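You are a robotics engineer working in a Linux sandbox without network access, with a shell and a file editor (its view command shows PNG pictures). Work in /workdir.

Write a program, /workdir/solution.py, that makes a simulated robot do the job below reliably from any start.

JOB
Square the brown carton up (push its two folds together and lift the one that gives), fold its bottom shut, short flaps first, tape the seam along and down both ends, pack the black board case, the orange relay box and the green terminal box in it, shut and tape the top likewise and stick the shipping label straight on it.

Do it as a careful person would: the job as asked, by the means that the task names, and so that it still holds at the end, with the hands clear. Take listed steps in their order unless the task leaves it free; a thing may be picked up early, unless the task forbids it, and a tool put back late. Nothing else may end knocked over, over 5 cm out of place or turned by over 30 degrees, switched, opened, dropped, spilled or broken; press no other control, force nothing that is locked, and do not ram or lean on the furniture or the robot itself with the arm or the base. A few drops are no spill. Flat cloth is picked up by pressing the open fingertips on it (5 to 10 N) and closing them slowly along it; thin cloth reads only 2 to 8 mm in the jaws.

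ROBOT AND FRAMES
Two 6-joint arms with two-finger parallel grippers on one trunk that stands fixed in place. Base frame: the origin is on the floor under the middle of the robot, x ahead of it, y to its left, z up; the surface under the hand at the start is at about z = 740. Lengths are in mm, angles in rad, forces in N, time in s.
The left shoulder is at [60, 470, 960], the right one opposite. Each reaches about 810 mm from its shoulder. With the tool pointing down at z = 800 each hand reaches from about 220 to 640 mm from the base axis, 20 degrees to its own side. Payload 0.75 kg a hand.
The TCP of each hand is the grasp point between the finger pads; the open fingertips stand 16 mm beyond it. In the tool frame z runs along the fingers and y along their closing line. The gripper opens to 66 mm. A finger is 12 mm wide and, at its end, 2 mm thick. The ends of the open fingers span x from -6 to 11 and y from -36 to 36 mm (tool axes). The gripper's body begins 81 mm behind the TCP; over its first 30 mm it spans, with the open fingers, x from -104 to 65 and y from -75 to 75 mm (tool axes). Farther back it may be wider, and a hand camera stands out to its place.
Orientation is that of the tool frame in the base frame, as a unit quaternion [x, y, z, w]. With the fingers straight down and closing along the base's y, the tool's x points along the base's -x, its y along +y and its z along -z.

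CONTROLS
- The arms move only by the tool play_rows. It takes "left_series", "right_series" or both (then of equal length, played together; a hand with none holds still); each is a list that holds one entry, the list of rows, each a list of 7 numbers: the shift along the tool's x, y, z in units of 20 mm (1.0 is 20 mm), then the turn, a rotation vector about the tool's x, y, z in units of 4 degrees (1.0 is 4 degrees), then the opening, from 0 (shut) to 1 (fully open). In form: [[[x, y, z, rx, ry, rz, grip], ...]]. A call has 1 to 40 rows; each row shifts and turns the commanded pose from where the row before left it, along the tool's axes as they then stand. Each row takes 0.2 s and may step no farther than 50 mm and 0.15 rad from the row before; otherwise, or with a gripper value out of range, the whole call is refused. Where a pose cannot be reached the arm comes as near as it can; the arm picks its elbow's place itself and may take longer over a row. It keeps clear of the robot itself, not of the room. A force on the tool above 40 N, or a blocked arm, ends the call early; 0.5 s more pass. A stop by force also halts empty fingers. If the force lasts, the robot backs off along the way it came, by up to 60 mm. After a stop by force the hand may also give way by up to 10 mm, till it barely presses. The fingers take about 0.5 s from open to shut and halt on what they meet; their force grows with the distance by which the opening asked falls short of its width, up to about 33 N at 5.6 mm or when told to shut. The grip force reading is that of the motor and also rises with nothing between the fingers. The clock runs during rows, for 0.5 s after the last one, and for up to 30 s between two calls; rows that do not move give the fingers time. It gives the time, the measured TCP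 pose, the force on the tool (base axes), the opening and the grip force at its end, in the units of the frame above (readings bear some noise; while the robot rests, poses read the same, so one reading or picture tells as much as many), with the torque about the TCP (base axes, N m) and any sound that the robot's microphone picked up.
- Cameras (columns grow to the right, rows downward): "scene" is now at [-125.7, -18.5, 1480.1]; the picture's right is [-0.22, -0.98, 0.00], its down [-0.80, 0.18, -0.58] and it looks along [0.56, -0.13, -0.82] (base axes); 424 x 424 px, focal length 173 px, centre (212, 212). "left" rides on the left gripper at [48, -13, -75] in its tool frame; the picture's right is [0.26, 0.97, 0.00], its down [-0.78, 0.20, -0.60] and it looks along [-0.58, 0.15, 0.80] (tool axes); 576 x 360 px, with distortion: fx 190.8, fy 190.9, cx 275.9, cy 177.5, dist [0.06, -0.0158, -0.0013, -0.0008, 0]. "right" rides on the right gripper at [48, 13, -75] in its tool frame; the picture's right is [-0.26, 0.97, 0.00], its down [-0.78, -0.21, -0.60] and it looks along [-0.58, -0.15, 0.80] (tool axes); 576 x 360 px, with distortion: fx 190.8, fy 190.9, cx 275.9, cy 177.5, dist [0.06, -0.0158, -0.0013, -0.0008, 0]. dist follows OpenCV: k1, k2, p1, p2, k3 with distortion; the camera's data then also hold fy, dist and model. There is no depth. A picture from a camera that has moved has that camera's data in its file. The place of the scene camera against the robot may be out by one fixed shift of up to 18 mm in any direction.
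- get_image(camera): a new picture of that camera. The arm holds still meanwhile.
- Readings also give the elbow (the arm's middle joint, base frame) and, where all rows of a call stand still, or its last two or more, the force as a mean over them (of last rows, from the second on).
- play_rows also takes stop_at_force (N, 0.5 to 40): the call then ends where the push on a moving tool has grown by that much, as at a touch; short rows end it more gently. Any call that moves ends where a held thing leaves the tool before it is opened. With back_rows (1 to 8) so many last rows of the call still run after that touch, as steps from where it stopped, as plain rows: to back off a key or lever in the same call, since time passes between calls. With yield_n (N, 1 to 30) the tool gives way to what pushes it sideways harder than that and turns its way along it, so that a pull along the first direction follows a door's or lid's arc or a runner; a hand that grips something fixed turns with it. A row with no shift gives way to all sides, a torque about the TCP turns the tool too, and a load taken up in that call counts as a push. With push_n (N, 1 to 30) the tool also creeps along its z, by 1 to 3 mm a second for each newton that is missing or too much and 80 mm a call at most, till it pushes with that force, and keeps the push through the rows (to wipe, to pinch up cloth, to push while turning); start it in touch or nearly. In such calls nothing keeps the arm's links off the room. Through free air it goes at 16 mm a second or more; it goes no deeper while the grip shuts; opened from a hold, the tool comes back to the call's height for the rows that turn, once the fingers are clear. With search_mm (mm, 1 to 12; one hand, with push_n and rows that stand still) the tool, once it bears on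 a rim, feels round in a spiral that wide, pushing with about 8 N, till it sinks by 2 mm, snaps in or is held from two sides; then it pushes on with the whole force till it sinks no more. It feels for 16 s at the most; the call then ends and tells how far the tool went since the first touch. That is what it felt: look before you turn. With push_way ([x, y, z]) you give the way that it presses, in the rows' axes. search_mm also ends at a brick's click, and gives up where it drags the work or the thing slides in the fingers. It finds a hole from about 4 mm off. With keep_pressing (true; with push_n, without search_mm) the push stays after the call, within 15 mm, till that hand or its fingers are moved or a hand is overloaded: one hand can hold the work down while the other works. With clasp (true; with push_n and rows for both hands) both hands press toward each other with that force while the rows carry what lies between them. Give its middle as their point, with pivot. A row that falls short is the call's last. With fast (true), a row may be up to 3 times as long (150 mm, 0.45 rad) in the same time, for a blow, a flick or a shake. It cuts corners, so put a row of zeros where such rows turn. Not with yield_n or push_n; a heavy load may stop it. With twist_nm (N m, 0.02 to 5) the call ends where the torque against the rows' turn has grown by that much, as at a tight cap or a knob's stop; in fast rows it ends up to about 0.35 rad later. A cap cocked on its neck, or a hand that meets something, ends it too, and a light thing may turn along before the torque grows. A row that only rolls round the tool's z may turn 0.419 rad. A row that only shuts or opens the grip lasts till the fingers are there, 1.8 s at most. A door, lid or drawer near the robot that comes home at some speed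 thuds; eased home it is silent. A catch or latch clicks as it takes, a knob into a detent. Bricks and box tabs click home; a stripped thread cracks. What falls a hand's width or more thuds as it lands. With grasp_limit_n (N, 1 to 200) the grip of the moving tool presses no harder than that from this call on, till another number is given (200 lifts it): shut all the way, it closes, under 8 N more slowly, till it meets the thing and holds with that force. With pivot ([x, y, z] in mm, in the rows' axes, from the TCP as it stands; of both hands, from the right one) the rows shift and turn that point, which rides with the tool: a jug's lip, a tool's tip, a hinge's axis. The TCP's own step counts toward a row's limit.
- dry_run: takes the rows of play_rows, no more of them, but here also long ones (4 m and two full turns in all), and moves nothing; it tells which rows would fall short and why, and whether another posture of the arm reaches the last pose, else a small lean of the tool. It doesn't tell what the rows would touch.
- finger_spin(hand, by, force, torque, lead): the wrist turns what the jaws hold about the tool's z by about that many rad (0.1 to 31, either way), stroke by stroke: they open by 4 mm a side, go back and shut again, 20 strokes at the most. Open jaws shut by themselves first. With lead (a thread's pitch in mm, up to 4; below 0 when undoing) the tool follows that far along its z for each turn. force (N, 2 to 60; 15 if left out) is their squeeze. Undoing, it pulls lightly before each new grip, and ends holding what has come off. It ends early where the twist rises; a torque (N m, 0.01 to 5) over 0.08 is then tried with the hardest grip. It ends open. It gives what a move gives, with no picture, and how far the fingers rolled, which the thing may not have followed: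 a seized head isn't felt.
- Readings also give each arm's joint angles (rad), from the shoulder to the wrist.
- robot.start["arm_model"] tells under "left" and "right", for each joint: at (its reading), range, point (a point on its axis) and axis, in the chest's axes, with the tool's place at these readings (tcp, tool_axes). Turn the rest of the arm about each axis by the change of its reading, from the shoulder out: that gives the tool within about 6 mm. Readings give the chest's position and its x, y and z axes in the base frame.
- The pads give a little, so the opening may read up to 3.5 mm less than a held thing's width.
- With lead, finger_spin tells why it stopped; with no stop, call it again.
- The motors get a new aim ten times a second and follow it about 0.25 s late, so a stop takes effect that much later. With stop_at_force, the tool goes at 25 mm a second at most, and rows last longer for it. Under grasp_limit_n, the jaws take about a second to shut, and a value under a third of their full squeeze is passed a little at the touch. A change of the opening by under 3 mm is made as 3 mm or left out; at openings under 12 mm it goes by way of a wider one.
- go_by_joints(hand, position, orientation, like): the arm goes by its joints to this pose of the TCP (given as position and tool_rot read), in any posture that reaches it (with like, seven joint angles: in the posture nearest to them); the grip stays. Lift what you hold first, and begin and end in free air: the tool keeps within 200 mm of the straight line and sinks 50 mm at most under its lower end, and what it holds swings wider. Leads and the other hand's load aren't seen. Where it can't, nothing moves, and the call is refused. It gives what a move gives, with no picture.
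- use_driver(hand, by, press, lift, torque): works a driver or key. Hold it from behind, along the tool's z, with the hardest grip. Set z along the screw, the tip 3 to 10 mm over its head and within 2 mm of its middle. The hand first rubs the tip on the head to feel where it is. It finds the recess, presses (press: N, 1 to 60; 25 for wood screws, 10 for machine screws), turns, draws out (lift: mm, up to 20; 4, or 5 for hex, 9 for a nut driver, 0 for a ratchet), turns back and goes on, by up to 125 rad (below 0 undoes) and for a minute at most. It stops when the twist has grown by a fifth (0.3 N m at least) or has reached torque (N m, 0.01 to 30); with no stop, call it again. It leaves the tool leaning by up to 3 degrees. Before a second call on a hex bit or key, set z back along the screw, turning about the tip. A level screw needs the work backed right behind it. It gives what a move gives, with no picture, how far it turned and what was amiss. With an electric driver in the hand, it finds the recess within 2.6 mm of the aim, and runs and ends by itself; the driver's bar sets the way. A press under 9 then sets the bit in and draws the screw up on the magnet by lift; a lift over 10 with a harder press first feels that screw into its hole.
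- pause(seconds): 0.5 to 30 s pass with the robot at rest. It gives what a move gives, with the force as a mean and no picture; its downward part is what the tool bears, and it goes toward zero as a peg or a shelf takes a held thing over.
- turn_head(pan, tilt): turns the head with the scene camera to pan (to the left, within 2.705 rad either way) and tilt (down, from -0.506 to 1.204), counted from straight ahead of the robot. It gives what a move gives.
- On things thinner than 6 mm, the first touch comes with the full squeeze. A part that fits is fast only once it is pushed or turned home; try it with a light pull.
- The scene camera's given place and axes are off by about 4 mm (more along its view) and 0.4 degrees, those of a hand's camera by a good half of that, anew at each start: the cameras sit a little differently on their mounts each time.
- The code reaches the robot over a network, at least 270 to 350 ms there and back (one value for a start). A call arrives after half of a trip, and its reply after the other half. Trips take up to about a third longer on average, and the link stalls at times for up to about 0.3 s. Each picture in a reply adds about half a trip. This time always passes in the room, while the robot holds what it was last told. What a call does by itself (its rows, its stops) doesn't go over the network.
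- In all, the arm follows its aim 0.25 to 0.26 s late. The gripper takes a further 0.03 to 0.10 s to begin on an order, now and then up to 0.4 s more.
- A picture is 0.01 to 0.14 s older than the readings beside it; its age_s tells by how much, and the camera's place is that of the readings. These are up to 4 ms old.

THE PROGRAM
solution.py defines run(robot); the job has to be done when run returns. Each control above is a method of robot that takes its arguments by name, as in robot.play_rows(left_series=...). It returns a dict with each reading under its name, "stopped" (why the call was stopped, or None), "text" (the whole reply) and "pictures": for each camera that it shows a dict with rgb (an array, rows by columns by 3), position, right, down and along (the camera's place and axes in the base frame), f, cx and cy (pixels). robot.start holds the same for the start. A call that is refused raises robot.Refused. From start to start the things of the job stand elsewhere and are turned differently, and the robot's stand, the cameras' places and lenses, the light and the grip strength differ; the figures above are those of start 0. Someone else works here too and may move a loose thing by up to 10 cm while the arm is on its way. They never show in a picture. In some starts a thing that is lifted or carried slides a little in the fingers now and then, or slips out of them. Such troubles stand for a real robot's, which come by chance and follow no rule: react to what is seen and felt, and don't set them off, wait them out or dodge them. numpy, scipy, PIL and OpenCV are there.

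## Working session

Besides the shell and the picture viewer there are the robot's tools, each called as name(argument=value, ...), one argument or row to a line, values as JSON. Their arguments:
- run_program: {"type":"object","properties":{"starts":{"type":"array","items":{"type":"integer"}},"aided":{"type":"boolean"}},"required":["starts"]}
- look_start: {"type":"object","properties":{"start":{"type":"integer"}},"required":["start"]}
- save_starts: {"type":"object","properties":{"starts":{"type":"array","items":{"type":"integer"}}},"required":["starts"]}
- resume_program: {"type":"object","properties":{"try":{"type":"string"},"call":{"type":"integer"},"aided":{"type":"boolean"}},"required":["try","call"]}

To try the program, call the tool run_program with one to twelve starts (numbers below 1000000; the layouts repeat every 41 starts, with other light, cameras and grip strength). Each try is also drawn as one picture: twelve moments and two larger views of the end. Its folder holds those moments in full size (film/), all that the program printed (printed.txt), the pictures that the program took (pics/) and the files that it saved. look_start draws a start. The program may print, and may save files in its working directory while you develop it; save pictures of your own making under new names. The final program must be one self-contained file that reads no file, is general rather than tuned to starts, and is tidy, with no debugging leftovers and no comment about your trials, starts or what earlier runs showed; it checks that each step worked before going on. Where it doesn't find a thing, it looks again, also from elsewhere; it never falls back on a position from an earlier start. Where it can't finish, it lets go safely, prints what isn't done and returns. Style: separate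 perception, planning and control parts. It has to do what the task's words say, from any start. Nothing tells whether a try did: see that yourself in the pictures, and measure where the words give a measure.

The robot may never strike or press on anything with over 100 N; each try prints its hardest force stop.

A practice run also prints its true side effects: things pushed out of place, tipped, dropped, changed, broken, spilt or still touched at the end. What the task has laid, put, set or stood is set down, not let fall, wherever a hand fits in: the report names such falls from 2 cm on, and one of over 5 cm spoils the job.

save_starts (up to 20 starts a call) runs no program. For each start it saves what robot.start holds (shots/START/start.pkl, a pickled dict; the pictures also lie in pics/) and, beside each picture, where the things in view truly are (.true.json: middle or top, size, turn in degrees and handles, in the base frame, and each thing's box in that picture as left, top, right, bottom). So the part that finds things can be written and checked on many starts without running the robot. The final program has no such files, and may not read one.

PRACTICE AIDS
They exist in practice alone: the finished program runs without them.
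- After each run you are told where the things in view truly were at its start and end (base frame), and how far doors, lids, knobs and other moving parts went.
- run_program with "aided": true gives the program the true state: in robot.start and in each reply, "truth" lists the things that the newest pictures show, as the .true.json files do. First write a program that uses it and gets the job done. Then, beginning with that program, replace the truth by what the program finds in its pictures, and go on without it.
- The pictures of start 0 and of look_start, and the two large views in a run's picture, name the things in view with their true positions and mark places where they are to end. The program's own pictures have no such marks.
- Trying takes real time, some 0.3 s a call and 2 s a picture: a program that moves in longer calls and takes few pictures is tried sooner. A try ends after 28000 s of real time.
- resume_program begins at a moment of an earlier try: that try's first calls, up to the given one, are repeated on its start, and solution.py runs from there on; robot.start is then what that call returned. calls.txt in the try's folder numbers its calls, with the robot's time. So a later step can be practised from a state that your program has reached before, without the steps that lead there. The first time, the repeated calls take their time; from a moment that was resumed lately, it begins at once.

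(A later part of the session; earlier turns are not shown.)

```bash
cd /workdir && cat src/moves.py
```

```text
# ---------------------------------------------------------------- planning: the moves of each step
# A plan is a list of stages, each the arguments of one Rig.move. A first stage is reached through free air.
NO_PUSH = np.zeros(3)
LEVEL = vec(1, 1, 0)
GUN_WEIGHT = 5.5 * Z
SLOTS = dict(zip(BOXES, ((-66, -22), (66, 22), (0, 0))))     # where along the carton a box goes, and the hand's lean there


def leaning(toward, degrees):
    """The tool's z when the hand leans that far from upright, toward a side."""
    return -np.cos(np.radians(degrees)) * Z - np.sin(np.radians(degrees)) * toward


def slanting(*leans):
    """The tool's z when the hand leans toward several sides at once, each a side and degrees."""
    return unit(-Z - sum(np.tan(np.radians(degrees)) * toward for toward, degrees in leans))


def fingertips(point, R, pressing=NO_PUSH):
    """The tool pose with the axes R whose fingertips, pressing that way, touch the point."""
    return Pose(point - R @ (vec(2, 0, 16) + vec(6, 2, 0) * np.tanh(4 * pressing @ R)), R)


def against(waypoints, down, share=1.0):
    """The pushes with which the other hand keeps the carton in place against those of the waypoints."""
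    return [-share * LEVEL * push - down * Z for _, push in waypoints]


def plan_dragging(hand, spot, start, end):
    """A hand presses on a spot of the flat carton and draws it along."""
    first, last = (resting(*place) @ spot for place in (start, end))
    home = LEVEL * (SHOULDER[hand] - (first + last) / 2)
    R = axes(leaning(unit(home), np.interp(np.linalg.norm(home), (420, 620), (15, 42))), x=SENSE[hand] * np.cross(home, Z))
    way = [fingertips(resting(*place) @ spot, R, -Z) for place in np.linspace(start, end, 5)]
    return [{hand: (way[0].shifted(70 * Z), 0)}, {hand: [way[0].shifted(14 * Z), way[0], -8 * Z], "pace": 8},
            {hand: way[1:], "pace": 10}, {hand: [NO_PUSH, way[-1].shifted(70 * Z)], "pace": 12}]


def together(plans):
    return [functools.reduce(dict.__or__, stages) for stages in zip(*plans)]


def squared(carton):
    """What squaring makes of a lying carton."""
    return carton.but(place=place_of(resting(*carton.place) @ Pose(np.interp(carton.angle, (15, 75), (40, 0)) * X)), angle=88)


class Squaring:
    """The parts of squaring a lying carton. It only gives if its folds are pushed together at the height of their creases.

    floor is how much higher than thought the right hand has felt the bench to be."""

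    def __init__(self, carton, floor=0.0):
        self.first, self.base, self.floor = carton.angle, resting(*carton.place), floor
        self.along, self.across = self.base.R[:, :2].T

    def fold(self, angle, side):
        shift = np.ptp(np.interp((self.first, angle), (15, 75), (0, 40)))
        return self.base @ (vec(shift + side * LENGTH / 2, 0, BOARD) + (side > 0) * WIDTH * rot(Y, -angle)[:, 0])

    def stop(self, angle, away=0, up=0):
        """The shut left hand on the bench at the left fold."""
        R = axes(leaning(-self.along, 38), x=-self.across)
        return fingertips(self.fold(angle, -1) - (2 + away) * self.along + (up - 2) * Z, R)

    def fork(self, angle, away=0, up=0, lean=30, finger=1):
        """The open right hand with its right fingertip (1) or its left one (-1) at the right fold."""
        R = axes(leaning(self.along, lean), x=-self.across)
        tip = self.fold(angle, 1) + away * self.along + (up + self.floor - 1) * Z
        return fingertips(tip, R).shifted(-finger * np.sign(self.along @ R[:, 1]) * OPEN / 2 * R[:, 1])

    def feeling(self):
        """Both hands come down beside the folds; those of a flat carton are low enough for both to feel the bench."""
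        first, flat = self.first, self.first < 6
        down = (BENCH + 2 - self.fold(first, 1)[2]) * flat
        return [dict(left=(self.stop(first, 13, 70), 0), right=(self.fork(first, 22, 70), OPEN)),
                dict(left=self.stop(first, 10, 12), right=self.fork(first, 13, down + 12), pace=12, settle=1.5),
                dict(left=(self.stop(first, 8), -4 * Z), right=(self.fork(first, 13, down), -6 * Z * flat), pace=4, rest=1)]

    def gripping(self):
        return [dict(right=(self.fork(self.first, 8), NO_PUSH), pace=4, settle=0.8),
                dict(left=(self.stop(self.first), -2 * Z), right=self.fork(self.first), pace=4)] + self.lifting((self.first,))

    def lifting(self, *stretches):
        def stage(angles):
            forces = np.interp(angles, (8, 15, 25, 35, 45, 60), (20, 16, 12, 8, 6, 5))
            downs = np.interp(angles, (8, 15, 60, 88), (-2, 0, 0, 4))
            return dict(left=[(self.stop(a), force * self.along + min(down, 0) * Z) for a, force, down in zip(angles, forces, downs)],
                        right=[(self.fork(a), force * unit(self.fold(a, -1) - self.fold(a, 1)) - max(down, 0) * Z)
                               for a, force, down in zip(angles, forces, downs)], pace=10)

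        return [stage([angle for angle in angles if angle >= self.first]) for angles in stretches if max(angles) >= self.first]

    def opening(self):
        return self.lifting((8,), (15,), (22, 30))

    def finishing(self):
        """Up to square; then the right hand presses on top, the left one leaves, and the carton is bent over and let back."""
        def pressing(angle, down, up=0):
            return self.fork(angle, -64, BOARD + 1 + up, -8, -1), -down * (Z + np.interp(angle, (88, 100), (0.2, 0)) * self.along)

        return self.lifting((35, 45, 60), (75, 88)) + [
            dict(right=[(self.fork(88, lean=3), -4.5 * self.along - 12 * Z), pressing(88, 22)], pace=10),
            dict(left=[(self.stop(88, 10, 3), NO_PUSH), self.stop(88, 50, 8)], right=[pressing(91, 22), pressing(100, 20)], pace=8),
            dict(left=self.stop(88, 130, 200)),
            dict(right=[pressing(*point) for point in ((110, 13), (120, 10), (130, 10), (137, 20))], pace=8, rest=3),
            dict(right=[pressing(*point) for point in ((135, 6), (120, 4), (105, 1, 3), (90, 0, 12))], pace=8),
            dict(right=self.fork(88, -40, 60, 10, -1))]

    def plan(self):
        return self.feeling() + self.gripping() + self.opening() + self.finishing()


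def plan_pinching(carton, along, lean, camera):
    """The right hand takes the back flap by its faces, with its camera above (1) or below (-1)."""
    flap = carton.flap(BACK, carton.upper[BACK])
    z = flap.R @ vec(-np.sin(np.radians(lean)), -np.cos(np.radians(lean)), 0)
    tool = Pose(flap @ vec(along, FLAP - 17, 0) - 16 * z, axes(z, x=camera * flap.R[:, 1]))
    return [dict(right=(tool.shifted(30 * flap.R[:, 1]).backed(20), 30)), dict(right=tool, pace=8, settle=1.5),
            dict(right=0, rest=3, holds=BOARD)]


def standing_poses(carton, goal, shares, lift):
    """The carton's poses on its way from lying to standing on its open top flaps."""
    poses = [carton.pose.toward(goal.pose, share) for share in shares]
    for pose, tilt in zip(poses, np.radians(90 * np.array(shares))):
        pose.p[2] = BENCH + lift + BOTTOM_UP * np.sin(tilt) + (WIDTH / 2 + BOARD) * np.cos(tilt)
    return poses


def plan_standing(carton, goal):
    pinching = plan_pinching(carton, 25, 52, 1)
    grip = carton.pose.inv() @ pinching[1]["right"]

    def stage(shares, lift, pace):
        return dict(right=[pose @ grip for pose in standing_poses(carton, goal, shares, lift)], pace=pace)

    return pinching + [stage([0], 20, 6), stage(np.linspace(0.1, 0.5, 5), 20, 12), stage(np.linspace(0.6, 1, 5), 20, 12),
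                       stage([1], 3, 4) | dict(holds=BOARD)]


def plan_shifting(carton, tool, goal):
    """The right hand, at tool on the back flap, takes the standing carton to the goal."""
    end = goal.pose @ carton.pose.inv() @ tool
    lift = 15 * Z * (carton.stance == BOTTOM_UP)
    return [dict(right=[(tool.shifted(lift), NO_PUSH), end.shifted(lift), end], pace=8, turn=2, holds=BOARD)]


def on_flap(carton, side, fold, out, along, R, share=0.8, outside=1):
    """Fingertips on an upper flap, `out` from its crease, and the push that bends the crease that far."""
    flap = carton.flap(side, fold)
    pressing = outside * flap.R[:, 2]
    moment = share * (350 if side in (LEFT, RIGHT) else 520) * np.clip(outside * fold / 12, 0, 1)
    return fingertips(flap @ vec(along, out, -outside * BOARD / 2), R, pressing), moment / out * pressing


def from_end(carton, side, lean):
    outward = -carton.wall(side).R[:, 2]
    return axes(leaning(outward, lean), x=outward)


SHORT_FOLDS = (((0, 62, 1), (12, 62, 1), (30, 62, 1)), ((45, 60, 0.8), (60, 58, 0.8)), ((80, 52, 0.7), (97, 49, 0.6)))


def plan_left_flap(carton):
    """While the right hand holds the back flap, the left one straddles it, folds the left flap in and takes the hold over.

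    A push farther from the back wall would shear the carton and jam the flap."""
    carton = carton.but(place=place_of(carton.pose @ Pose((1.5 + WIDTH / 2 * np.cos(np.radians(carton.angle))) * X)), angle=90)

    def at(fold, out, share):
        return on_flap(carton, LEFT, fold, out, (WIDTH + BOARD) / 2, from_end(carton, LEFT, 48), share)

    ways = [[at(*fold) for fold in folds] for folds in SHORT_FOLDS]
    return ([dict(left=(at(-22, 62, 0)[0], 32))] + [dict(left=way, right=against(way, 4), pace=8) for way in ways]
            + [dict(left=0, rest=2, holds=BOARD), dict(right=(30, NO_PUSH), rest=1)])


def leaned_flap(carton, tool, fold):
    """Where a tool that pinches the upright back flap is when that has been folded so far."""
    return carton.flap(BACK, fold) @ carton.flap(BACK, 0).inv() @ tool


def plan_right_flap(carton, holder):
    """The right hand folds the right flap in; the left one, at holder, leans the back flap over both short ones."""
    def at(fold, out, share):
        return on_flap(carton, RIGHT, fold, out, np.interp(fold, (20, 70), (-15, 10)), from_end(carton, RIGHT, 45), share)

    ways = [[at(*fold) for fold in folds] for folds in SHORT_FOLDS]
    return ([dict(right=(at(-22, 62, 0)[0], 0))] + [dict(right=way, left=against(way, 7), pace=8) for way in ways]
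            + [dict(left=[(leaned_flap(carton, holder, fold), -7 * Z) for fold in (10, 20, 30, 38)], turn=3),
               dict(right=(ways[-1][-1][0].backed(90), NO_PUSH), pace=12)])


def plan_front_flap(carton, holder):
    """The right hand folds the front flap down and keeps it there; the left one makes way, then lets go of the back flap."""
    outward, rightward = -carton.wall(FRONT).R[:, 2], carton.pose.R[:, 0]

    def stage(*folds):
        way = []
        for fold, out, lean, share in folds:
            z = slanting((outward, lean), (rightward, 40))
            way.append(on_flap(carton, FRONT, fold, out, -35, axes(z, y=np.cross(z, rightward)), share))
        return dict(right=way, left=against(way, 7), pace=8)

    ready, upright = stage((-20, 62, 25, 0))["right"][0][0], [leaned_flap(carton, holder, fold) for fold in (-10, -20, -32)]
    return [dict(right=(ready.shifted(min(carton.upper[FRONT], 0) * (0.2 * Z - 1.3 * outward)), 0)), dict(right=ready, pace=8),
            stage((0, 62, 25, 1), (12, 62, 25, 1), (30, 62, 25, 1), (42, 60, 22, 0.8)), dict(left=upright, turn=3),
            stage((60, 58, 18, 0.8), (75, 55, 12, 0.8), (90, 52, 8, 0.8)),
            dict(right=-15 * Z, left=NO_PUSH), dict(left=34, rest=1), dict(left=upright[-1].backed(80), pace=12)]


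def astride_seam(carton, fold):
    """The open left hand with one fingertip on the back flap; when that is down, the other is on the front flap."""
    flap, out = carton.flap(BACK, fold), np.interp(fold, (20, 45, 70, 90), (60, 55, 48, 42.6))
    R = from_end(carton, LEFT, 45)
    return (Pose(flap @ vec(-55, out, -BOARD / 2) - 34 * carton.pose.R[:, 1] - R @ vec(8, 0, 16), R),
            416 / out * np.clip((fold - 15) / 25, 0, 1) * flap.R[:, 2])


def plan_back_flap(carton):
    """The left hand folds the back flap down and holds both long flaps."""
    ready = astride_seam(carton, 5)[0]
    ways = [[astride_seam(carton, fold) for fold in folds] for folds in ((20, 35, 50), (65, 80, 90))]
    return ([dict(left=(ready.shifted(40 * Z), OPEN)), dict(left=ready, pace=10, settle=1.5)]
            + [dict(left=way, right=against(way, 15, 0.5), pace=8) for way in ways] + [dict(left=-22 * Z, right=-5 * Z)])


def plan_holding(carton):
    """The left hand presses both long flaps down, which have been folded before."""
    tool = astride_seam(carton, 90)[0]
    return [dict(left=(tool.shifted(85 * Z), OPEN)), dict(left=(tool.shifted(25 * Z), -12 * Z), pace=6),
            dict(left=(tool, -22 * Z), pace=6)]


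def plan_steadying(carton, side):
    """The shut left hand presses on the shut carton, at its back beside the tape gun's way or at its front beside the label."""
    spot, heading, lean, force = ((-75, 58), -40, 60, 21) if side == BACK else ((-95, -45), 0, 45, 12)
    R = axes(leaning(carton.pose.R @ rot(Z, heading) @ -X, lean), x=-Z)
    tool = fingertips(carton.top @ vec(*spot, 0), R, -Z)
    return [dict(left=(tool.shifted(30 * Z), 0)), dict(left=tool, pace=6), dict(left=-force * Z)]


def gun_raised(gun, roll, pitch=0, yaw=0):
    """The gun rolled up on the edge of its side plate, then raised and swung about its nose."""
    return gun.turned(rot(Z, yaw) @ rot(gun.R[:, 1], pitch) @ rot(gun.R[:, 0], roll), gun @ vec(141, -62, 0))


def plan_gun_grasp(gun, roll, grip=GUN_GRIP):
    tool = gun @ grip
    tool = tool.turned(rot(gun.R[:, 0], roll), tool.p).shifted(0.3 * max(roll - 6, 0) * Z)
    return [dict(right=(tool.backed(70), 42)), dict(right=tool.backed(8), pace=10, settle=1.5), dict(right=tool, pace=5),
            dict(right=0, rest=3, holds=22)]


def plan_gun_sliding(gun, goal):
    grasp = plan_gun_grasp(gun, 0, GUN_GRIP @ Pose(R=rot(Z, 180)))
    end = goal @ gun.inv() @ grasp[2]["right"]
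    return grasp + [dict(right=(end, 2 * Z), pace=8, turn=2, holds=22), dict(right=(42, NO_PUSH), rest=2),
                    dict(right=end.backed(70), pace=12)]


def gun_over(roller, way, pitch):
    """The gun on edge with its roller at that point, going that way; its nose points back (0), down (90) or ahead (180)."""
    nose = leaning(way, 90 - pitch)
    R = np.column_stack([nose, np.cross(np.cross(Z, way), nose), np.cross(Z, way)])
    return Pose(roller - R @ ROLLER, R)


def roller_at(carton, grip, s, z, pitch, push=(0, 0), lead=0):
    """The waypoint for the roller s along the seam, leftward, and z above it; lead makes up for the grip's give."""
    way = -carton.pose.R[:, 0]
    tool = gun_over(carton.top.p + s * way + z * Z, way, pitch) @ grip
    return tool.turned(rot(np.cross(Z, way), -lead), tool.p), GUN_WEIGHT + push[0] * way + push[1] * Z


def plan_gun_lifting(gun, carton):
    """The gun would pivot in the fingers by its weight; so its nose stays on the bench till it stands on edge and hangs steeply."""
    raising = [gun_raised(gun, *angles) @ GUN_GRIP for angles in ((20,), (45,), (60,), (68, 12, -20), (78, 28, -40))]
    carrying = [roller_at(carton, GUN_GRIP, *point) for point in ((-220, 10, 100), (-150, 60, 95))]
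    return [dict(right=[(tool, 3 * Z) for tool in raising], turn=4),
            dict(right=[(raising[-1].shifted(40 * Z), GUN_WEIGHT)] + carrying, holds=22)]


def plan_gun_laying(gun, carton, roll):
    """The way back from above the carton, to lay the gun down at its place."""
    raising, carrying = (stage["right"][::-1] for stage in plan_gun_lifting(gun, carton))
    tool = gun @ GUN_GRIP
    tool = tool.turned(rot(gun.R[:, 0], roll), tool.p).shifted(0.7 * roll * Z)
    return [dict(right=carrying, holds=22), dict(right=raising[0], pace=5), dict(right=raising[1:] + [(tool, NO_PUSH)], turn=4),
            dict(right=42, rest=2), dict(right=tool.backed(70), pace=12)]


def plan_rolling(carton, grip, legs):
    """Take the roller through some lists of points, while the left hand holds the carton down and against it."""
    ways = [[roller_at(carton, grip, *point) for point in leg] for leg in legs]
    return [dict(right=way, left=against(way, 21), pace=6, turn=3, holds=22) for way in ways]


def tape_strokes():
    """The roller's strokes, each as its way there through the air and its legs; the last way takes it off over the blade.

    The fingers can hold the gun only on its way down an end. So one strip goes from the top down the right end,
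    and the other overlaps it along the whole seam and goes down the left end."""
    def down(way, *points):
        z, pitch = points[0]
        first, *rest = [(124 * way, z, pitch, (-8 * way, -3.4), -2 * way) for z, pitch in points]
        return [[(138 * way, z + 2, pitch), (127 * way, z + 2, pitch), first], rest[:2], rest[2:]]

    def along(start, end, pitch, lead):
        way = np.sign(end - start)
        return [[(start, 22, pitch), (start, 13, pitch, (0, -3), lead / 2), (start, 10, pitch, (0, -11), lead)],
                *([(s, 10, 84 + 20 * way, (3 * way, -11))] for s in (start + 14 * way, end))]

    return [([(-50, 40, 76), (-50, 22, 76)], along(-50, -88, 76, 0)),
            ([(-92, 20, 68), (-125, 20, 100), (-136, 5, 130), (-138, -9, 142)], down(-1, (-11, 142), (-17, 142), (-32, 142), (-45, 142))),
            ([(-136, -40, 142), (-136, 5, 125), (-128, 24, 110), (-104, 22, 98)], along(-104, 5, 98, -2)),
            ([], along(5, 100, 98, -2)[-1:]),
            ([(102, 20, 100), (125, 20, 70), (136, 5, 40), (138, -13, 22)], down(1, (-15, 22), (-21, 22), (-32, 24), (-47, 27))),
            ([(135, -44, 40), (190, -48, 70), (240, -40, 88), (200, 50, 80), (100, 70, 85)], [])]


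def turning_pose(carton, goal, share, lift):
    """The carton on its way over: the axes that it has when upright."""
    tilt, flip = np.radians(180 * share), Pose(R=rot(X, 180))
    pose = (carton.pose @ flip).toward(goal.pose @ flip, min(1, 2.5 * share)) @ Pose(R=rot(X, 180 * share))
    pose.p[2] = BENCH + lift + (BOTTOM_UP if share < 0.5 else UPRIGHT) * abs(np.cos(tilt)) + (WIDTH / 2 + BOARD) * np.sin(tilt)
    return pose


def plan_turning(carton, goal):
    """Clasp the carton by its ends, lift it and turn it over."""
    def stage(shares, lift, push=10, gap=0, opening=OPEN, **manner):
        for hand in HANDS:
            manner[hand] = []
            for share in shares:
                hold = turning_pose(carton, goal, share, lift) @ Pose(12 * Z, rot(X, 20 * (hand == "left")))
                inward, tilt = -SENSE[hand] * hold.R[:, 0], np.radians(14 * (2 * share - 1))
                R = axes(np.cos(tilt) * inward - np.sin(tilt) * hold.R[:, 2], x=-hold.R[:, 2])
                manner[hand].append((fingertips(hold.p - (LENGTH / 2 + BOARD + gap) * inward, R, inward), opening, push * inward))
        return manner

    return ([stage([0], 25, 0, 30), stage([0], 0, 0, 15, settle=1.5), stage([0], 0, 0, pace=6), stage([0], 0), stage([0], 15, pace=6)]
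            + [stage(shares, 15, pace=10, turn=3) for shares in np.linspace(0.05, 1, 20).reshape(4, 5)]
            + [stage([1], 1, pace=4), stage([1], 1, 0), stage([1], 25, 0, 30, pace=8), stage([1], 90, 0, 40)])


def plan_splaying(carton):
    """While the right hand holds the back flap, the left one bends the front flap out, which makes room for packing."""
    inward = carton.wall(FRONT).R[:, 2]
    R = axes(slanting((inward, 5), (-carton.pose.R[:, 0], 46)), x=-inward)

    def way(*folds):
        return [on_flap(carton, FRONT, fold, 62, 45, R, share, -1) for fold, share in folds]

    ready = way((0, 0))[0][0].shifted(18 * inward)
    ways = [way((0, 1), (-12, 1), (-24, 1)), way((-36, 1), (-48, 1)), way((-60, 1)), way((-50, 0.4), (-35, 0), (-15, 0))]
    return ([dict(left=(ready.shifted(40 * Z), 0)), dict(left=ready, pace=10)]
            + [dict(left=points, right=against(points, 6), pace=6) for points in ways]
            + [dict(left=ways[-1][-1][0].shifted(50 * Z), right=NO_PUSH)])


def box_grip(end, lean, camera, offset, height=10):
    """The tool's pose on a box: leaning toward an end, its camera on that side (1) or the other, offset away from that end."""
    return fingertips(vec(-end * offset, 0, height), axes(leaning(end * X, lean), x=camera * end * X))


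def packing_grip(box, end):
    return box_grip(end, 22, 1, box.size[0] / 2 - 16, 12)


def plan_picking(hand, box, pose, grip):
    tool = pose @ grip
    return [{hand: (tool.shifted(65 * Z), OPEN)}, {hand: tool.shifted(28 * Z), "pace": 10, "settle": 1.5}, {hand: tool, "pace": 6},
            {hand: 0, "rest": 2, "holds": box.size[1]}, {hand: (tool.shifted(50 * Z), 1.5 * Z), "pace": 10, "holds": box.size[1]}]


def plan_placing(hand, box, pose, grip):
    tool = pose @ grip
    return [{hand: tool.shifted(50 * Z)}, {hand: tool.shifted(12 * Z), "pace": 10, "settle": 1.5, "holds": box.size[1]},
            {hand: tool, "pace": 4}, {hand: (OPEN, NO_PUSH), "rest": 2}, {hand: tool.shifted(65 * Z)}]


def in_carton(carton, box, grip, x, lean, lift):
    """The pose of a box that lies across the carton, x along it and rolled by lean, with the fingers near the front wall."""
    pose = Pose((0, box.size[0] / 2 - 63, 0), rot(Z, 90 * np.sign(grip.R[0, 0])))
    pose = pose.turned(rot(Y, -lean), pose @ grip @ vec(2, 0, 16))
    lowest = points_on(placed(pose, box.hull))[:, 2].min()
    return carton.pose @ pose.shifted(vec(x, 0, lift - lowest + SUNK + BOARD / 2 - HEIGHT / 2))


def plan_packing(carton, box, grip):
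    (x, lean), width = SLOTS[box], box.size[1]
    above, inside, *down = (in_carton(carton, box, grip, share * x, tilt * lean, lift) @ grip
                            for share, tilt, lift in ((0, 0, 190), (0, 0, 45), (0.5, 0.8, 25), (1, 1, 10), (1, 1, 2)))
    return [dict(right=(above, 1.5 * Z)), dict(right=inside, pace=10, holds=width), dict(right=down[:2], pace=6, turn=3),
            dict(right=down[2], pace=4), dict(right=(width + 12, NO_PUSH), rest=3), dict(right=down[2].backed(28), pace=6),
            dict(right=[inside, above], pace=12)]


def label_grip(pitch, turn):
    """The tool's pose on the label's end, fingers above and below; the hand comes from turn degrees to the left."""
    R = rot(Y, pitch) @ rot(Z, -turn) @ axes(X, x=Y)
    return fingertips(vec(14 - LABEL.size[0] / 2, 0, 0), R)


def plan_label_taking(feeder, turn):
    label = feeder @ LABEL_ON_FEEDER
    tool, out = label @ label_grip(15, turn), -label.R[:, 0]
    return [dict(left=(tool.backed(45), 24)), dict(left=tool.backed(20), pace=8, settle=1.5), dict(left=tool, pace=6),
            dict(left=0, rest=3), dict(left=tool.shifted(40 * out + 12 * Z), pace=5),
            dict(left=[tool.shifted(70 * out + 55 * Z), tool.shifted(70 * out + 110 * Z)], pace=8)]


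def label_goal(carton):
    return carton.top @ Pose(30 * Y)


def over_label(label, s, z, opening, force=0):
    """The right hand's fingertips z above the laid label and s along it."""
    return fingertips(label @ vec(s, 0, z), axes(leaning(label.R[:, 0], 35), x=label.R[:, 0])), opening, -force * Z


def plan_label_laying(label, turn):
    """The left hand lays the label from its drooping end on; the right one holds it while the left one slips out."""
    def held(s, z, pitch):
        return (label @ label_grip(pitch, turn)).shifted(label.R @ vec(s, 0, z))

    return ([dict(left=held(14, 75, 15), right=over_label(label, 105, 55, 50))]
            + [dict(left=held(*point), pace=5) for point in ((13, 48, 15), (7, 30, 18), (2, 15, 21), (0, 3, 23))]
            + [dict(right=[over_label(label, 40, 20, 50), over_label(label, 40, 0, 50), over_label(label, 40, 0, 50, 6)], pace=6),
               dict(right=[over_label(label, 40, 8, 50), over_label(label, 5, 12, 50), over_label(label, 5, 0, 50, 6)], pace=6),
               dict(left=(held(0, 9, 23), 12), rest=2), dict(left=held(0, 11, 23).shifted(-35 * label.R[:, 0]), pace=4),
               dict(left=held(-80, 60, 23)), dict(right=over_label(label, 5, 25, 50))])


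def plan_label_pressing(label):
    """The right hand draws its fingertips over the whole label."""
    return [dict(right=[over_label(label, -52, 12, opening), over_label(label, -52, 0, opening, 6),
                        over_label(label, 52, 0, opening, 6), over_label(label, 52, 12, opening)], pace=8)
            for opening in (64, 36, 10)] + [dict(right=over_label(label, 80, 70, OPEN))]
```

```bash
cd /workdir && cat src/layout.py; cat v/ed.py; cat v/audit.py; cat v/aud
```

```text
# ---------------------------------------------------------------- planning: where things go
# Places (x, y, turn) at which both arms work best; the nearest one that this bench has room for is taken.
FLAT_SPOT, WORK_SPOT, PACK_SPOT = vec(405, -130, -68), vec(385, -160, -65), vec(385, -255, -110)
SHARED_SPOT, GUN_SPOT = vec(335, -35, 155), vec(460, -600, 0)
TURNING_SHIFT = vec(0, -50, 0)
ROOM_FOR_BOXES = 420                           # the bench that is wanted left of the flat carton's place
GUN_POINTS = GUN_GRIP.inv() @ points_on(GUN.hull)


def around(place, xs, ys, turns, best=np.zeros(3)):
    """Places on a lattice of steps from this one, those nearest to the best step first."""
    steps = lattice(xs, ys, turns)
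    return place + steps[np.argsort(np.linalg.norm((steps - best) * vec(1, 1, 2), axis=1), kind="stable")]


def low(*clouds):
    """Those points that are low enough to meet a thing on the bench."""
    cloud = np.vstack(clouds)
    return cloud[cloud[:, 2] < BENCH + 110]


def room_for(shape, pose, cloud):
    return distances(cloud, placed(pose, shape.hull)).min()


def squaring_sweep(flat, work):
    lying, standing = squared(flat), Carton(work, BOTTOM_UP, 88)
    body = lying.pose.inv() @ points_on(lying.blocks())
    return low(sweep(Squaring(flat).plan()), points_on(flat.blocks()),
               *(pose @ body for pose in standing_poses(lying, standing, np.linspace(0, 1, 6), 0)))


def shifting_sweep(carton, start, end):
    return low(*(points_on(carton.but(place=place).blocks()) for place in np.linspace(start, end, 9)))


def turned_over(carton):
    return Carton(carton.place + TURNING_SHIFT, UPRIGHT, 90)


def turning_sweep(carton):
    goal = turned_over(carton)
    body = goal.pose.inv() @ points_on(goal.blocks())
    return low(sweep(plan_turning(carton, goal)), *(turning_pose(carton, goal, share, 0) @ body for share in np.linspace(0, 1, 13)))


def plan_folding(carton):
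    """The folding of the first three flaps, all of which the left hand has to reach without letting go."""
    plan = plan_left_flap(carton)
    for planner in (plan_right_flap, plan_front_flap):
        plan += [dict(left=stage.get("left")) for stage in planner(carton, course(plan, "left")[-1][0])]
    return plan


def plan_taping(carton):
    return plan_rolling(carton, GUN_GRIP, [leg for way, legs in tape_strokes() for leg in [way] + legs])


def choose_pinch(carton, goal, wanted):
    """How to take the back flap to bring the standing carton to the goal: as wanted, if the arm can."""
    def merit(pinch):
        plan = plan_pinching(carton, *pinch)
        return ease_of(plan + plan_shifting(carton, plan[1]["right"], goal))

    return choose([wanted, *itertools.product((25, 70, -30), (45, 25, 8, -25), (1, -1))], merit, 0.03)[0]


def choose_gun_roll(gun, carton):
    """How far the hand has to lean to take the gun, so that its wrist lasts through the taping; and the arm's ease then."""
    return choose((6, 9, 12, 15), lambda roll: ease_of(plan_gun_grasp(gun, roll) + plan_gun_lifting(gun, carton)), 0.1)


def choose_label_turn(feeder, carton, blocks):
    """From how far to the left the hand had best take the label; and its room then."""
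    def merit(turn):
        taking = plan_label_taking(feeder, turn)
        path, room = follow_plan("left", taking + plan_label_laying(label_goal(carton), turn))
        yield 200 * room
        if room > 0:
            yield min(clearances("left", path[0], hand_points(24), blocks).min(), distances(sweep(taking), blocks).min())

    return choose((0, 20, 35, -15), merit, 25)


def grasp_merit(hand, tool, blocks):
    """How well a hand can take or leave a box at this pose: above 0 it can."""
    path, room = follow(hand, [tool.shifted(65 * Z), tool])
    if room < 0.08:
        return -1.0
    clear = min(clearances(hand, path[-1], hand_points(OPEN), blocks).min(), clearances(hand, path[-1], PALM_POINTS, FURNITURE).min())
    return min(100 * room, 2 * clear - 6, np.degrees(path[-1][2]) - 45, 25) + 15 * (-tool.R[2, 2] - 1) - 5 * (path[-1][4] < 0)


def good_picks(hand, box, pose, blocks):
    """The best few grips with which a hand can take a box at this pose, each as (merit, hand, grip)."""
    grips = [(box_grip(end, lean, camera, -share * box.size[0]), 12 * share)
             for end, lean, camera, share in itertools.product((1, -1), (15, 25, 35, 45), (1, -1), (0, 0.15, 0.3))]
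    picks = [(grasp_merit(hand, pose @ grip, blocks) - cost, hand, grip) for grip, cost in grips]
    return sorted((pick for pick in picks if pick[0] > 0), key=lambda pick: -pick[0])[:7]


def pick_merit(box, pose, blocks):
    return max((pick[0] for hand in HANDS for pick in good_picks(hand, box, pose, blocks)), default=0)


def choose_packing_grip(box, pose, blocks):
    return choose((packing_grip(box, end) for end in (1, -1)), lambda grip: grasp_merit("right", pose @ grip, blocks), 15)


class Layout:
    """Where the carton is squared, worked on and packed on this bench, where the gun rests, and the room that all this takes."""

    def __init__(self, world):
        self.world = world
        self.fixed = placed(world.places[FEEDER], FEEDER.hull) + [world.map.leaflet]
        narrow = np.clip(ROOM_FOR_BOXES + FLAT_SPOT[1] - world.map.left, 0, 60)
        self.work, _ = choose(around(WORK_SPOT, (-40, 40, 9), (-30, 20, 6), (-6, 6, 3), -narrow / 3 * Y), self.work_merits, 15)
        self.flat, _ = choose(around(FLAT_SPOT, (-45, 45, 7), (-80, 20, 6), (-8, 8, 5), -narrow * Y), self.flat_merits, 15)
        self.pack, _ = choose(around(PACK_SPOT, (-20, 50, 8), (0, 0, 1), (0, 0, 1)), self.pack_merits, 15)
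        upright = Carton(self.work, UPRIGHT, 90)
        self.taken = low(squaring_sweep(Carton(self.flat), self.work), turning_sweep(Carton(self.work, BOTTOM_UP, 90, SHUT_FLAPS)),
                         shifting_sweep(upright, self.work, self.pack))

    def footing(self, carton, overhang):
        """15 for a carton that overhangs the bench by that much, and more for less."""
        base = points_on(carton.blocks())
        return 15 + overhang + self.world.map.free(base[base[:, 2] < BENCH + 10]).min()

    def work_merits(self, place):
        bottom_up, shut = Carton(place, BOTTOM_UP, 90, SHUT_FLAPS), Carton(place, UPRIGHT, 90, SHUT_FLAPS)
        yield self.footing(shut, 35)
        yield from (14 + 200 * ease_of(plan_folding(carton)) for carton in (bottom_up, shut))
        for carton in (bottom_up, shut):
            yield from (5 + 50 * ease_of(plan) for plan in (plan_back_flap(carton), plan_steadying(carton, BACK)))
        turning = plan_turning(bottom_up, turned_over(bottom_up))
        yield from (200 * ease_of(turning), 10 + distances(sweep(turning), FURNITURE[1:]).min())
        yield distances(low(turning_sweep(bottom_up), sweep(plan_taping(shut), GUN_POINTS)), self.fixed).min()
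        yield choose_label_turn(self.world.places[FEEDER], shut, shut.blocks())[1]

    def flat_merits(self, place):
        flat = Carton(place)
        yield self.footing(flat, 65)
        yield distances(points_on(flat.blocks()), self.fixed).min()
        yield 6 + 150 * ease_of(plan_standing(squared(flat), Carton(self.work, BOTTOM_UP, 88)))
        yield distances(squaring_sweep(flat, self.work), self.fixed).min()
        yield 150 * ease_of(Squaring(flat).plan())

    def pack_merits(self, place):
        carton = Carton(place, UPRIGHT, 90)
        yield self.footing(carton, 25)
        yield distances(shifting_sweep(carton, self.work, place), self.fixed).min()

    def suits(self, flat):
        """Whether the flat carton can be squared where it lies."""
        return ((np.abs(flat.place - self.flat) < (45, 35, 12)).all()
                and min(self.flat_merits(flat.place)) > min(15, *self.flat_merits(self.flat)) - 7)

    def stroke(self, flat, end):
        """The plan that drags the flat carton to the end, with both hands if it has to turn; None if there is none."""
        boxes, turned = self.world.blocks(Carton, GUN), flat.pose.gap(end.pose)[1] > 1

        def holds(hand):
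            for spot in lattice((-90, 240, 7), (-95, 95, 5), (7, 7, 1)):
                plan = plan_dragging(hand, spot, flat.place, end.place)
                ends = np.array([resting(*carton.place) @ spot for carton in (flat, end)])
                path, room = follow_plan(hand, plan)
                if room > 0.06 and min(q[2] for q in path) > 0.8 and self.world.map.free(ends).min() > 15:
                    cloud = sweep(plan)
                    if distances(cloud, self.fixed).min() > 8:
                        yield plan, ends, 150 * (distances(cloud, boxes).min() < 12) + 600 * max(0, 0.15 - room, 1 - path[0][2])

        def merit(group):
            ends, cost = np.array([ends for _, ends, _ in group]), sum(cost for *_, cost in group)
            apart = (ends[0] - ends[-1])[:, 1].min()
            return apart - np.linalg.norm(ends[:, 0].mean(0) - flat.pose.p) - cost if apart > 110 or not turned else -np.inf

        before, meanwhile = (distances(shifting_sweep(flat, flat.place, c.place), self.fixed).min() for c in (flat, end))
        if meanwhile > min(before - 2, 5) and (turned or flat.pose.gap(end.pose)[0] > 8):
            options = [list(holds(hand)) for hand in HANDS]
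            group, _ = choose(itertools.product(*options) if turned else zip(sum(options, [])), merit, np.inf)
            return group and together([plan for plan, *_ in group])

    def choose_drag(self, flat):
        """The next stroke that brings the flat carton nearer to its place, as a plan; and the carton after it."""
        home, turn = Carton(self.flat).pose.p, np.clip(wrap(self.flat[2] - flat.place[2]), -45, 45)
        shared = home + (-100 - self.flat[1]) * Y          # both hands reach it there

        def moved(middle, degrees=0):
            shift = LEVEL * (middle - flat.pose.p)
            return flat.but(place=place_of(resting(*flat.place).turned(rot(Z, degrees), flat.pose.p).shifted(shift)))

        def turns(middle):
            return (moved(goal, share * turn) for share in (1, 0.5) for goal in (home, shared, (home + middle) / 2, middle))

        ends = [moved(home), moved((home + flat.pose.p) / 2)]
        if not self.suits(ends[0]):
            stops = (moved(middle) for middle in around(shared, (-60, 20, 5), (-180, 0, 7), (0, 0, 1)))
            ends = itertools.chain(turns(flat.pose.p), (stop for stop in stops if self.stroke(flat, stop)
                                                        and any(self.stroke(stop, end) for end in turns(stop.pose.p))))
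        for end in itertools.chain(ends, [moved(flat.pose.p + (home - flat.pose.p) * X)]):
            if plan := self.stroke(flat, end):
                return plan, end
        raise Trouble("no hand can drag the flat carton")

    def choose_gun_rest(self, gun, cloud):
        """A place for the gun, out of a cloud of points, from which it can be worked: where it lies, if that will do."""
        carton, others = Carton(self.work, BOTTOM_UP, 90, SHUT_FLAPS), self.world.blocks(GUN) + self.fixed

        def merit(pose):
            hull = placed(pose, GUN.hull)
            room = min(distances(cloud, hull).min() + (3 if pose is gun else -3), self.world.map.free(points_on(hull)).min() + 15)
            if room < 0 or pose is gun:
                return min(room, 200 * choose_gun_roll(pose, carton)[1])
            way = np.vstack([step @ points_on(GUN.hull) for step in between(gun, pose, 30, 10)])
            return min(room, 200 * choose_gun_roll(pose, carton)[1], distances(way, others).min() + 15)

        places = around(GUN_SPOT, (-40, 60, 6), (-60, 80, 8), (-10, 10, 3))
        return choose([gun] + [resting(*place) for place in places], merit, 15)[0]

    def choose_nudge(self, box):
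        """A stroke that drags a box, which no hand can take, to where one can; and the box's pose after it."""
        pose, blocks = self.world.places[box], self.world.blocks(box) + self.fixed
        start, hull = place_of(pose), points_on(box.hull)

        def merit(option):
            hand, end, spot = option
            way = np.vstack([resting(*place) @ hull for place in np.linspace(start, end, 8)])
            yield 8 + 4 * (distances(way, blocks).min() - min(distances(pose @ hull, blocks).min(), 10))
            yield 18 + self.world.map.free(resting(*end) @ hull).min()
            plan = plan_dragging(hand, spot, start, end)
            path, room = follow_plan(hand, plan)
            yield min(100 * room, np.degrees(path[0][2]) - 35) if room > 0 else -1
            yield min(distances(sweep(plan), blocks).min(), clearances(hand, path[0], PALM_POINTS, blocks).min())
            yield pick_merit(box, resting(*end), blocks)

        options = itertools.product(around(start, (-160, 60, 12), (-140, 140, 15), (0, 0, 1)), HANDS,
                                    box.size * lattice((-0.25, 0.25, 3), (0, 0, 1), (1, 1, 1))[[1, 0, 2]])
        (hand, end, spot), most = choose(((hand, end, spot) for end, hand, spot in options), merit, 7.5)
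        if most <= 0:
            raise Trouble(f"no hand can take the {box.name}")
        return plan_dragging(hand, spot, start, end), resting(*end)

    def choose_move(self, box, places, wanted):
        """A hand, a grip and a goal for moving a box to the first free one of the places that is wanted; None if there is none."""
        pose, blocks = self.world.places[box], self.world.blocks(box) + self.fixed
        picks = sorted(good_picks("left", box, pose, blocks) + good_picks("right", box, pose, blocks), key=lambda pick: -pick[0])
        later = self.world.blocks(box, Carton) + self.fixed + Carton(self.pack, UPRIGHT, 90).blocks()

        def leaves_room(goal):
            """Whether the box at the goal, and those next to it, can be taken again."""
            hull = placed(goal, box.hull)
            return pick_merit(box, goal, later) > 3 and all(
                pick_merit(other, at, self.world.blocks(box, other) + hull) > 0 for other, at in self.world.places.items()
                if other in BOXES and other is not box and room_for(other, at, points_on(hull)) < 45)

        def options():
            for place in places:
                goal = resting(*place)
                points = goal @ points_on(box.hull)
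                if (self.world.map.free(points).min() > -12 and distances(points, blocks).min() > 12
                        and wanted(goal) and leaves_room(goal)):
                    yield from ((merit, hand, grip, goal @ Pose(R=rot(Z, turn))) for merit, hand, grip in picks for turn in (0, 180))

        best, merit = choose(options(), lambda o: min(o[0], grasp_merit(o[1], o[3] @ o[2], blocks)), min(12, picks[0][0]))
        return best[1:] if merit > 0 else None

    def choose_handing(self, box):
        """A move that takes a box to where the right hand can take it for packing, and the left one can reach."""
        blocks = self.world.blocks(box) + self.fixed
        return self.choose_move(box, around(SHARED_SPOT, (-30, 90, 9), (-60, 60, 9), (-40, 40, 5)),
                                lambda goal: choose_packing_grip(box, goal, blocks)[1] > 10)

    def choose_parking(self, box, cloud):
        """A move that takes a box out of a cloud of points, for good if it can; or else to where the left hand can take it on."""
        pose, whole = self.world.places[box], np.vstack([cloud, self.taken])
        places = lattice((280, 620, 18), (-470, 370, 43), (0, 150, 6))
        places = places[np.argsort(np.linalg.norm(places[:, :2] - pose.p[:2], axis=1), kind="stable")]
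        return (self.choose_move(box, places, lambda goal: room_for(box, goal, whole) > 18)
                or self.choose_move(box, places, lambda goal: room_for(box, goal, cloud) > 18)
                or (None if good_picks("left", box, pose, self.world.blocks(box)) else self.choose_handing(box)))
def sub(f,*pairs):
    p='/workdir/src/%s.py'%f; s=open(p).read()
    for a,b in zip(pairs[::2],pairs[1::2]):
        assert s.count(a)==1,(f,s.count(a),a); s=s.replace(a,b)
    open(p,'w').write(s)
def redef(f,head,new):
    """replace the def/class that begins with head (with its indentation) by new"""
    import re
    p='/workdir/src/%s.py'%f; s=open(p).read(); assert s.count('\n'+head)==1,(f,head,s.count('\n'+head)); i=s.index('\n'+head)+1; ind=len(head)-len(head.lstrip())
    m=re.search(r'\n+(?= {0,%d}\S)'%ind,s[i:]); j=i+m.start() if m else len(s.rstrip('\n'))
    s=s[:i]+new.strip('\n')+s[j:] if new else s[:i].rstrip('\n')+s[j:]
    open(p,'w').write(s)
import sys; sys.path.insert(0,'/workdir/v')
import lib; from lib import *
import traceback
NAMES={'label feeder':FEEDER,'blue tape gun':GUN,**{b.name:b for b in BOXES}}
_Rig=Rig
class IdealRig(Rig):
    def __init__(s,robot): _Rig.__init__(s,robot); s.rows=0; s.worst={}; s.step=''
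    def note(s,k,v):
        k=(s.step,k); s.worst[k]=min(s.worst.get(k,1e9),v)
    def play(s,paths,rest=0):
        s.heard="rip"
        for h,path in paths.items():
            a=s.arms[h]; s.rows+=(len(path)+rest+5)/len(paths); o=s.arms['left' if h=='right' else 'right']
            for q,op,push in path[::-3]:
                s.note('ease '+h,ease(q)*100)
                skin=np.vstack([hand_points(max(op,a.gap))]+[points_on([i]) for i in s.world.load(h,Pose())])
                for shape,pose in s.world.places.items():
                    if tool_pose(h,q).gap(pose)[0]<500 and shape is not s.target: s.note(shape.name.split()[0]+' '+h,clearances(h,q,skin,placed(pose,shape.hull)).min()+5)
                if s.world.map: s.note('leaflet '+h,clearances(h,q,skin,[s.world.map.leaflet]).min()+5)
                s.note('stand '+h,clearances(h,q,skin,FURNITURE[1:]).min())
                if abs(push).max()>3: s.note('q3 '+h,np.degrees(q[2])-45)
            a.goal=a.q_read=q=path[-1][0]; a.opening=path[-1][1]; a.push=path[-1][2]
            if a.opening>0 or not getattr(a,'held',0): a.gap=a.opening; a.held=0
    def move(s,holds=None,**k):
        if holds: a=s.arms['right' if k.get('right') is not None else 'left']; a.held=a.gap=holds
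        _Rig.move(s,holds=holds,**k)
    def jump(s,h,q): a=s.arms[h]; a.goal=a.q_read=q; a.exact=True; s.rows+=10
    def look(s,c): s.rows+=3
class IdealEyes(Eyes):
    def views(s,*a): return []
    def flat_carton(s,v): s.world.carton=Carton(s.flat); return True
    def calibrate(s,v): pass
    def bench(s):
        S=s.S; hid=s.world.blocks()
        for h in HANDS: hid+=arm_blocks(h,np.delete(np.array(S[h+'_joint angles']),2),66)
        s.world.map=BenchMap(View(S['pictures']['scene'],hidden=hid),points_on(s.world.blocks(Carton)))
    def carton(s,v,guesses,give=5): s.world.carton=guesses[0]; return True
    def thing(s,v,shape):
        if shape not in s.world.places: s.world.places[shape]=s.true[shape]
        return True
    def closely(s,shape,h): s.rig.target=shape; return True
    def gun_grip(s): return GUN_GRIP
    def share(s,*a): return 1
LAY=pickle.load(open('/workdir/v/layouts.pkl','rb'))
Rig,Eyes=IdealRig,IdealEyes
def layout_of(n):
    flat,P=LAY[n][:2]; return None,{sh:resting(*P[sh.name]) for sh in NAMES.values()},flat
def plot(job,cloud=None):
    W=job.world; im=np.full((600,1300,3),255,np.uint8); px=lambda p:np.c_[400-p[:,1],780-p[:,0]].astype(np.int32)
    def poly(b,c):
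        for pose,half in b: cv2.polylines(im,[cv2.convexHull(px(pose@(CORNERS*half)))],True,c,1)
    if job.layout:
        for p in job.layout.taken if cloud is None else cloud:
            if p[2]<830: cv2.circle(im,tuple(map(int,px(p[None])[0])),2,(255,0,0) if p[2]<785 else (255,190,190),-1)
    poly(W.blocks(),(0,0,0)); poly([W.map.leaflet],(0,0,255)); cv2.polylines(im,[px(vec(W.map.near,W.map.left,0)+np.array([(600,0,0),(0,0,0),(0,-1400,0.)]))],False,(0,160,0),2)
    return cv2.resize(im,None,fx=.5,fy=.5,interpolation=cv2.INTER_AREA)
def audit(n,verbose=False,skip_cal=True):
    S=start(n); T,true,flat=layout_of(n)
    for shape in NAMES.values():
        if shape not in true: print(n,'missing',shape.name); true[shape]=resting(600,300,0) if shape is not GUN else resting(470,-600,0)
    lib.Rig,lib.Eyes=IdealRig,IdealEyes; lib.print=lambda *a:None
    job=Job(types.SimpleNamespace(start=S)); rig=job.rig; rig.world=job.world; rig.target=None; e=job.eyes; e.S,e.T,e.true,e.flat=S,T,true,flat
    ev=[]; t0=time.time()
    def spy(o,name,f):
        g=getattr(o,name)
        def w(*a,**k): r=g(*a,**k); ev.append(f(r,*a)); return r
        setattr(o,name,w)
    I=lambda v:'(%s)'%' '.join('%.0f'%x for x in v)
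    spy(job,'set_box_down',lambda r,h,b,g:'%s:%s%s'%(b.name[0],h[0].upper(),I(place_of(g))))
    spy(job,'grasp_gun',lambda r,p:'G'+I(place_of(job.world.places[GUN]))+(str(job.gun_roll) if len(r)==6 else 's'))
    spy(job.hands,'park',lambda *a:setattr(rig,'target',None) or '')
    for name,step in job.steps():
        rig.step=name.split()[0]+name[-3:]; t1=time.time()
        try:
            if skip_cal and name.startswith('find the carton'): job.hands.park(*HANDS); e.flat_carton(None)
            else:
                if 'label' in name: rig.target=FEEDER
                step()
        except Trouble as tr:
            ev.append('FAIL %s: %s'%(name,tr))
            if verbose: traceback.print_exc()
            break
        if name.startswith('find the other'):
            L=job.layout; ev.append(' '.join(k+I(getattr(L,k)) for k,d in (('flat',FLAT_SPOT),('work',WORK_SPOT),('pack',PACK_SPOT)) if (getattr(L,k)!=d).any()))
            spy(L,'choose_nudge',lambda r,b:(setattr(rig,'target',b),'N%s:%s%s'%(b.name[0],list(r[0][0])[0][0],I(place_of(r[1]))))[1]); spy(L,'choose_drag',lambda r,f:'D'+''.join(h[0] for h in HANDS if h in r[0][0]))
        if verbose: print(name,'%.1f s cpu'%(time.time()-t1),rig.rows/5)
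    print(n,I(flat),'%.0fs cpu%.0f'%(rig.rows/5,time.time()-t0),*[x for x,_ in itertools.groupby(x for x in ev if x)],'|',*['%s/%s=%.0f'%(*k,v) for k,v in rig.worst.items() if v<(3 if not verbose else 15) and k[1]!="stand right"],flush=True)
    return job
if __name__=='__main__':
    ims=[plot(audit(int(n),len(sys.argv)==2)) for n in sys.argv[1:]]
    if len(ims)<9: tile(ims,min(2,len(ims)))
#!/bin/bash
cd /workdir; n=$#; h=$(( (n+1)/2 ))
(timeout 560 python3 v/audit.py ${@:1:$h} > /tmp/a1.txt 2>&1 & [ $n -gt 1 ] && timeout 560 python3 v/audit.py ${@:$((h+1))} > /tmp/a2.txt 2>&1; wait)
cat /tmp/a1.txt /tmp/a2.txt | sed -E 's/ [bog]:L\(3[2-6][05] -[35][05] (155|-25)\)//g; s/G\([^)]*\)(s|[0-9]+)/G\1/g; s/ (Gs )?G12//g; s/ Gs \|/ |/' | cut -c1-260
```

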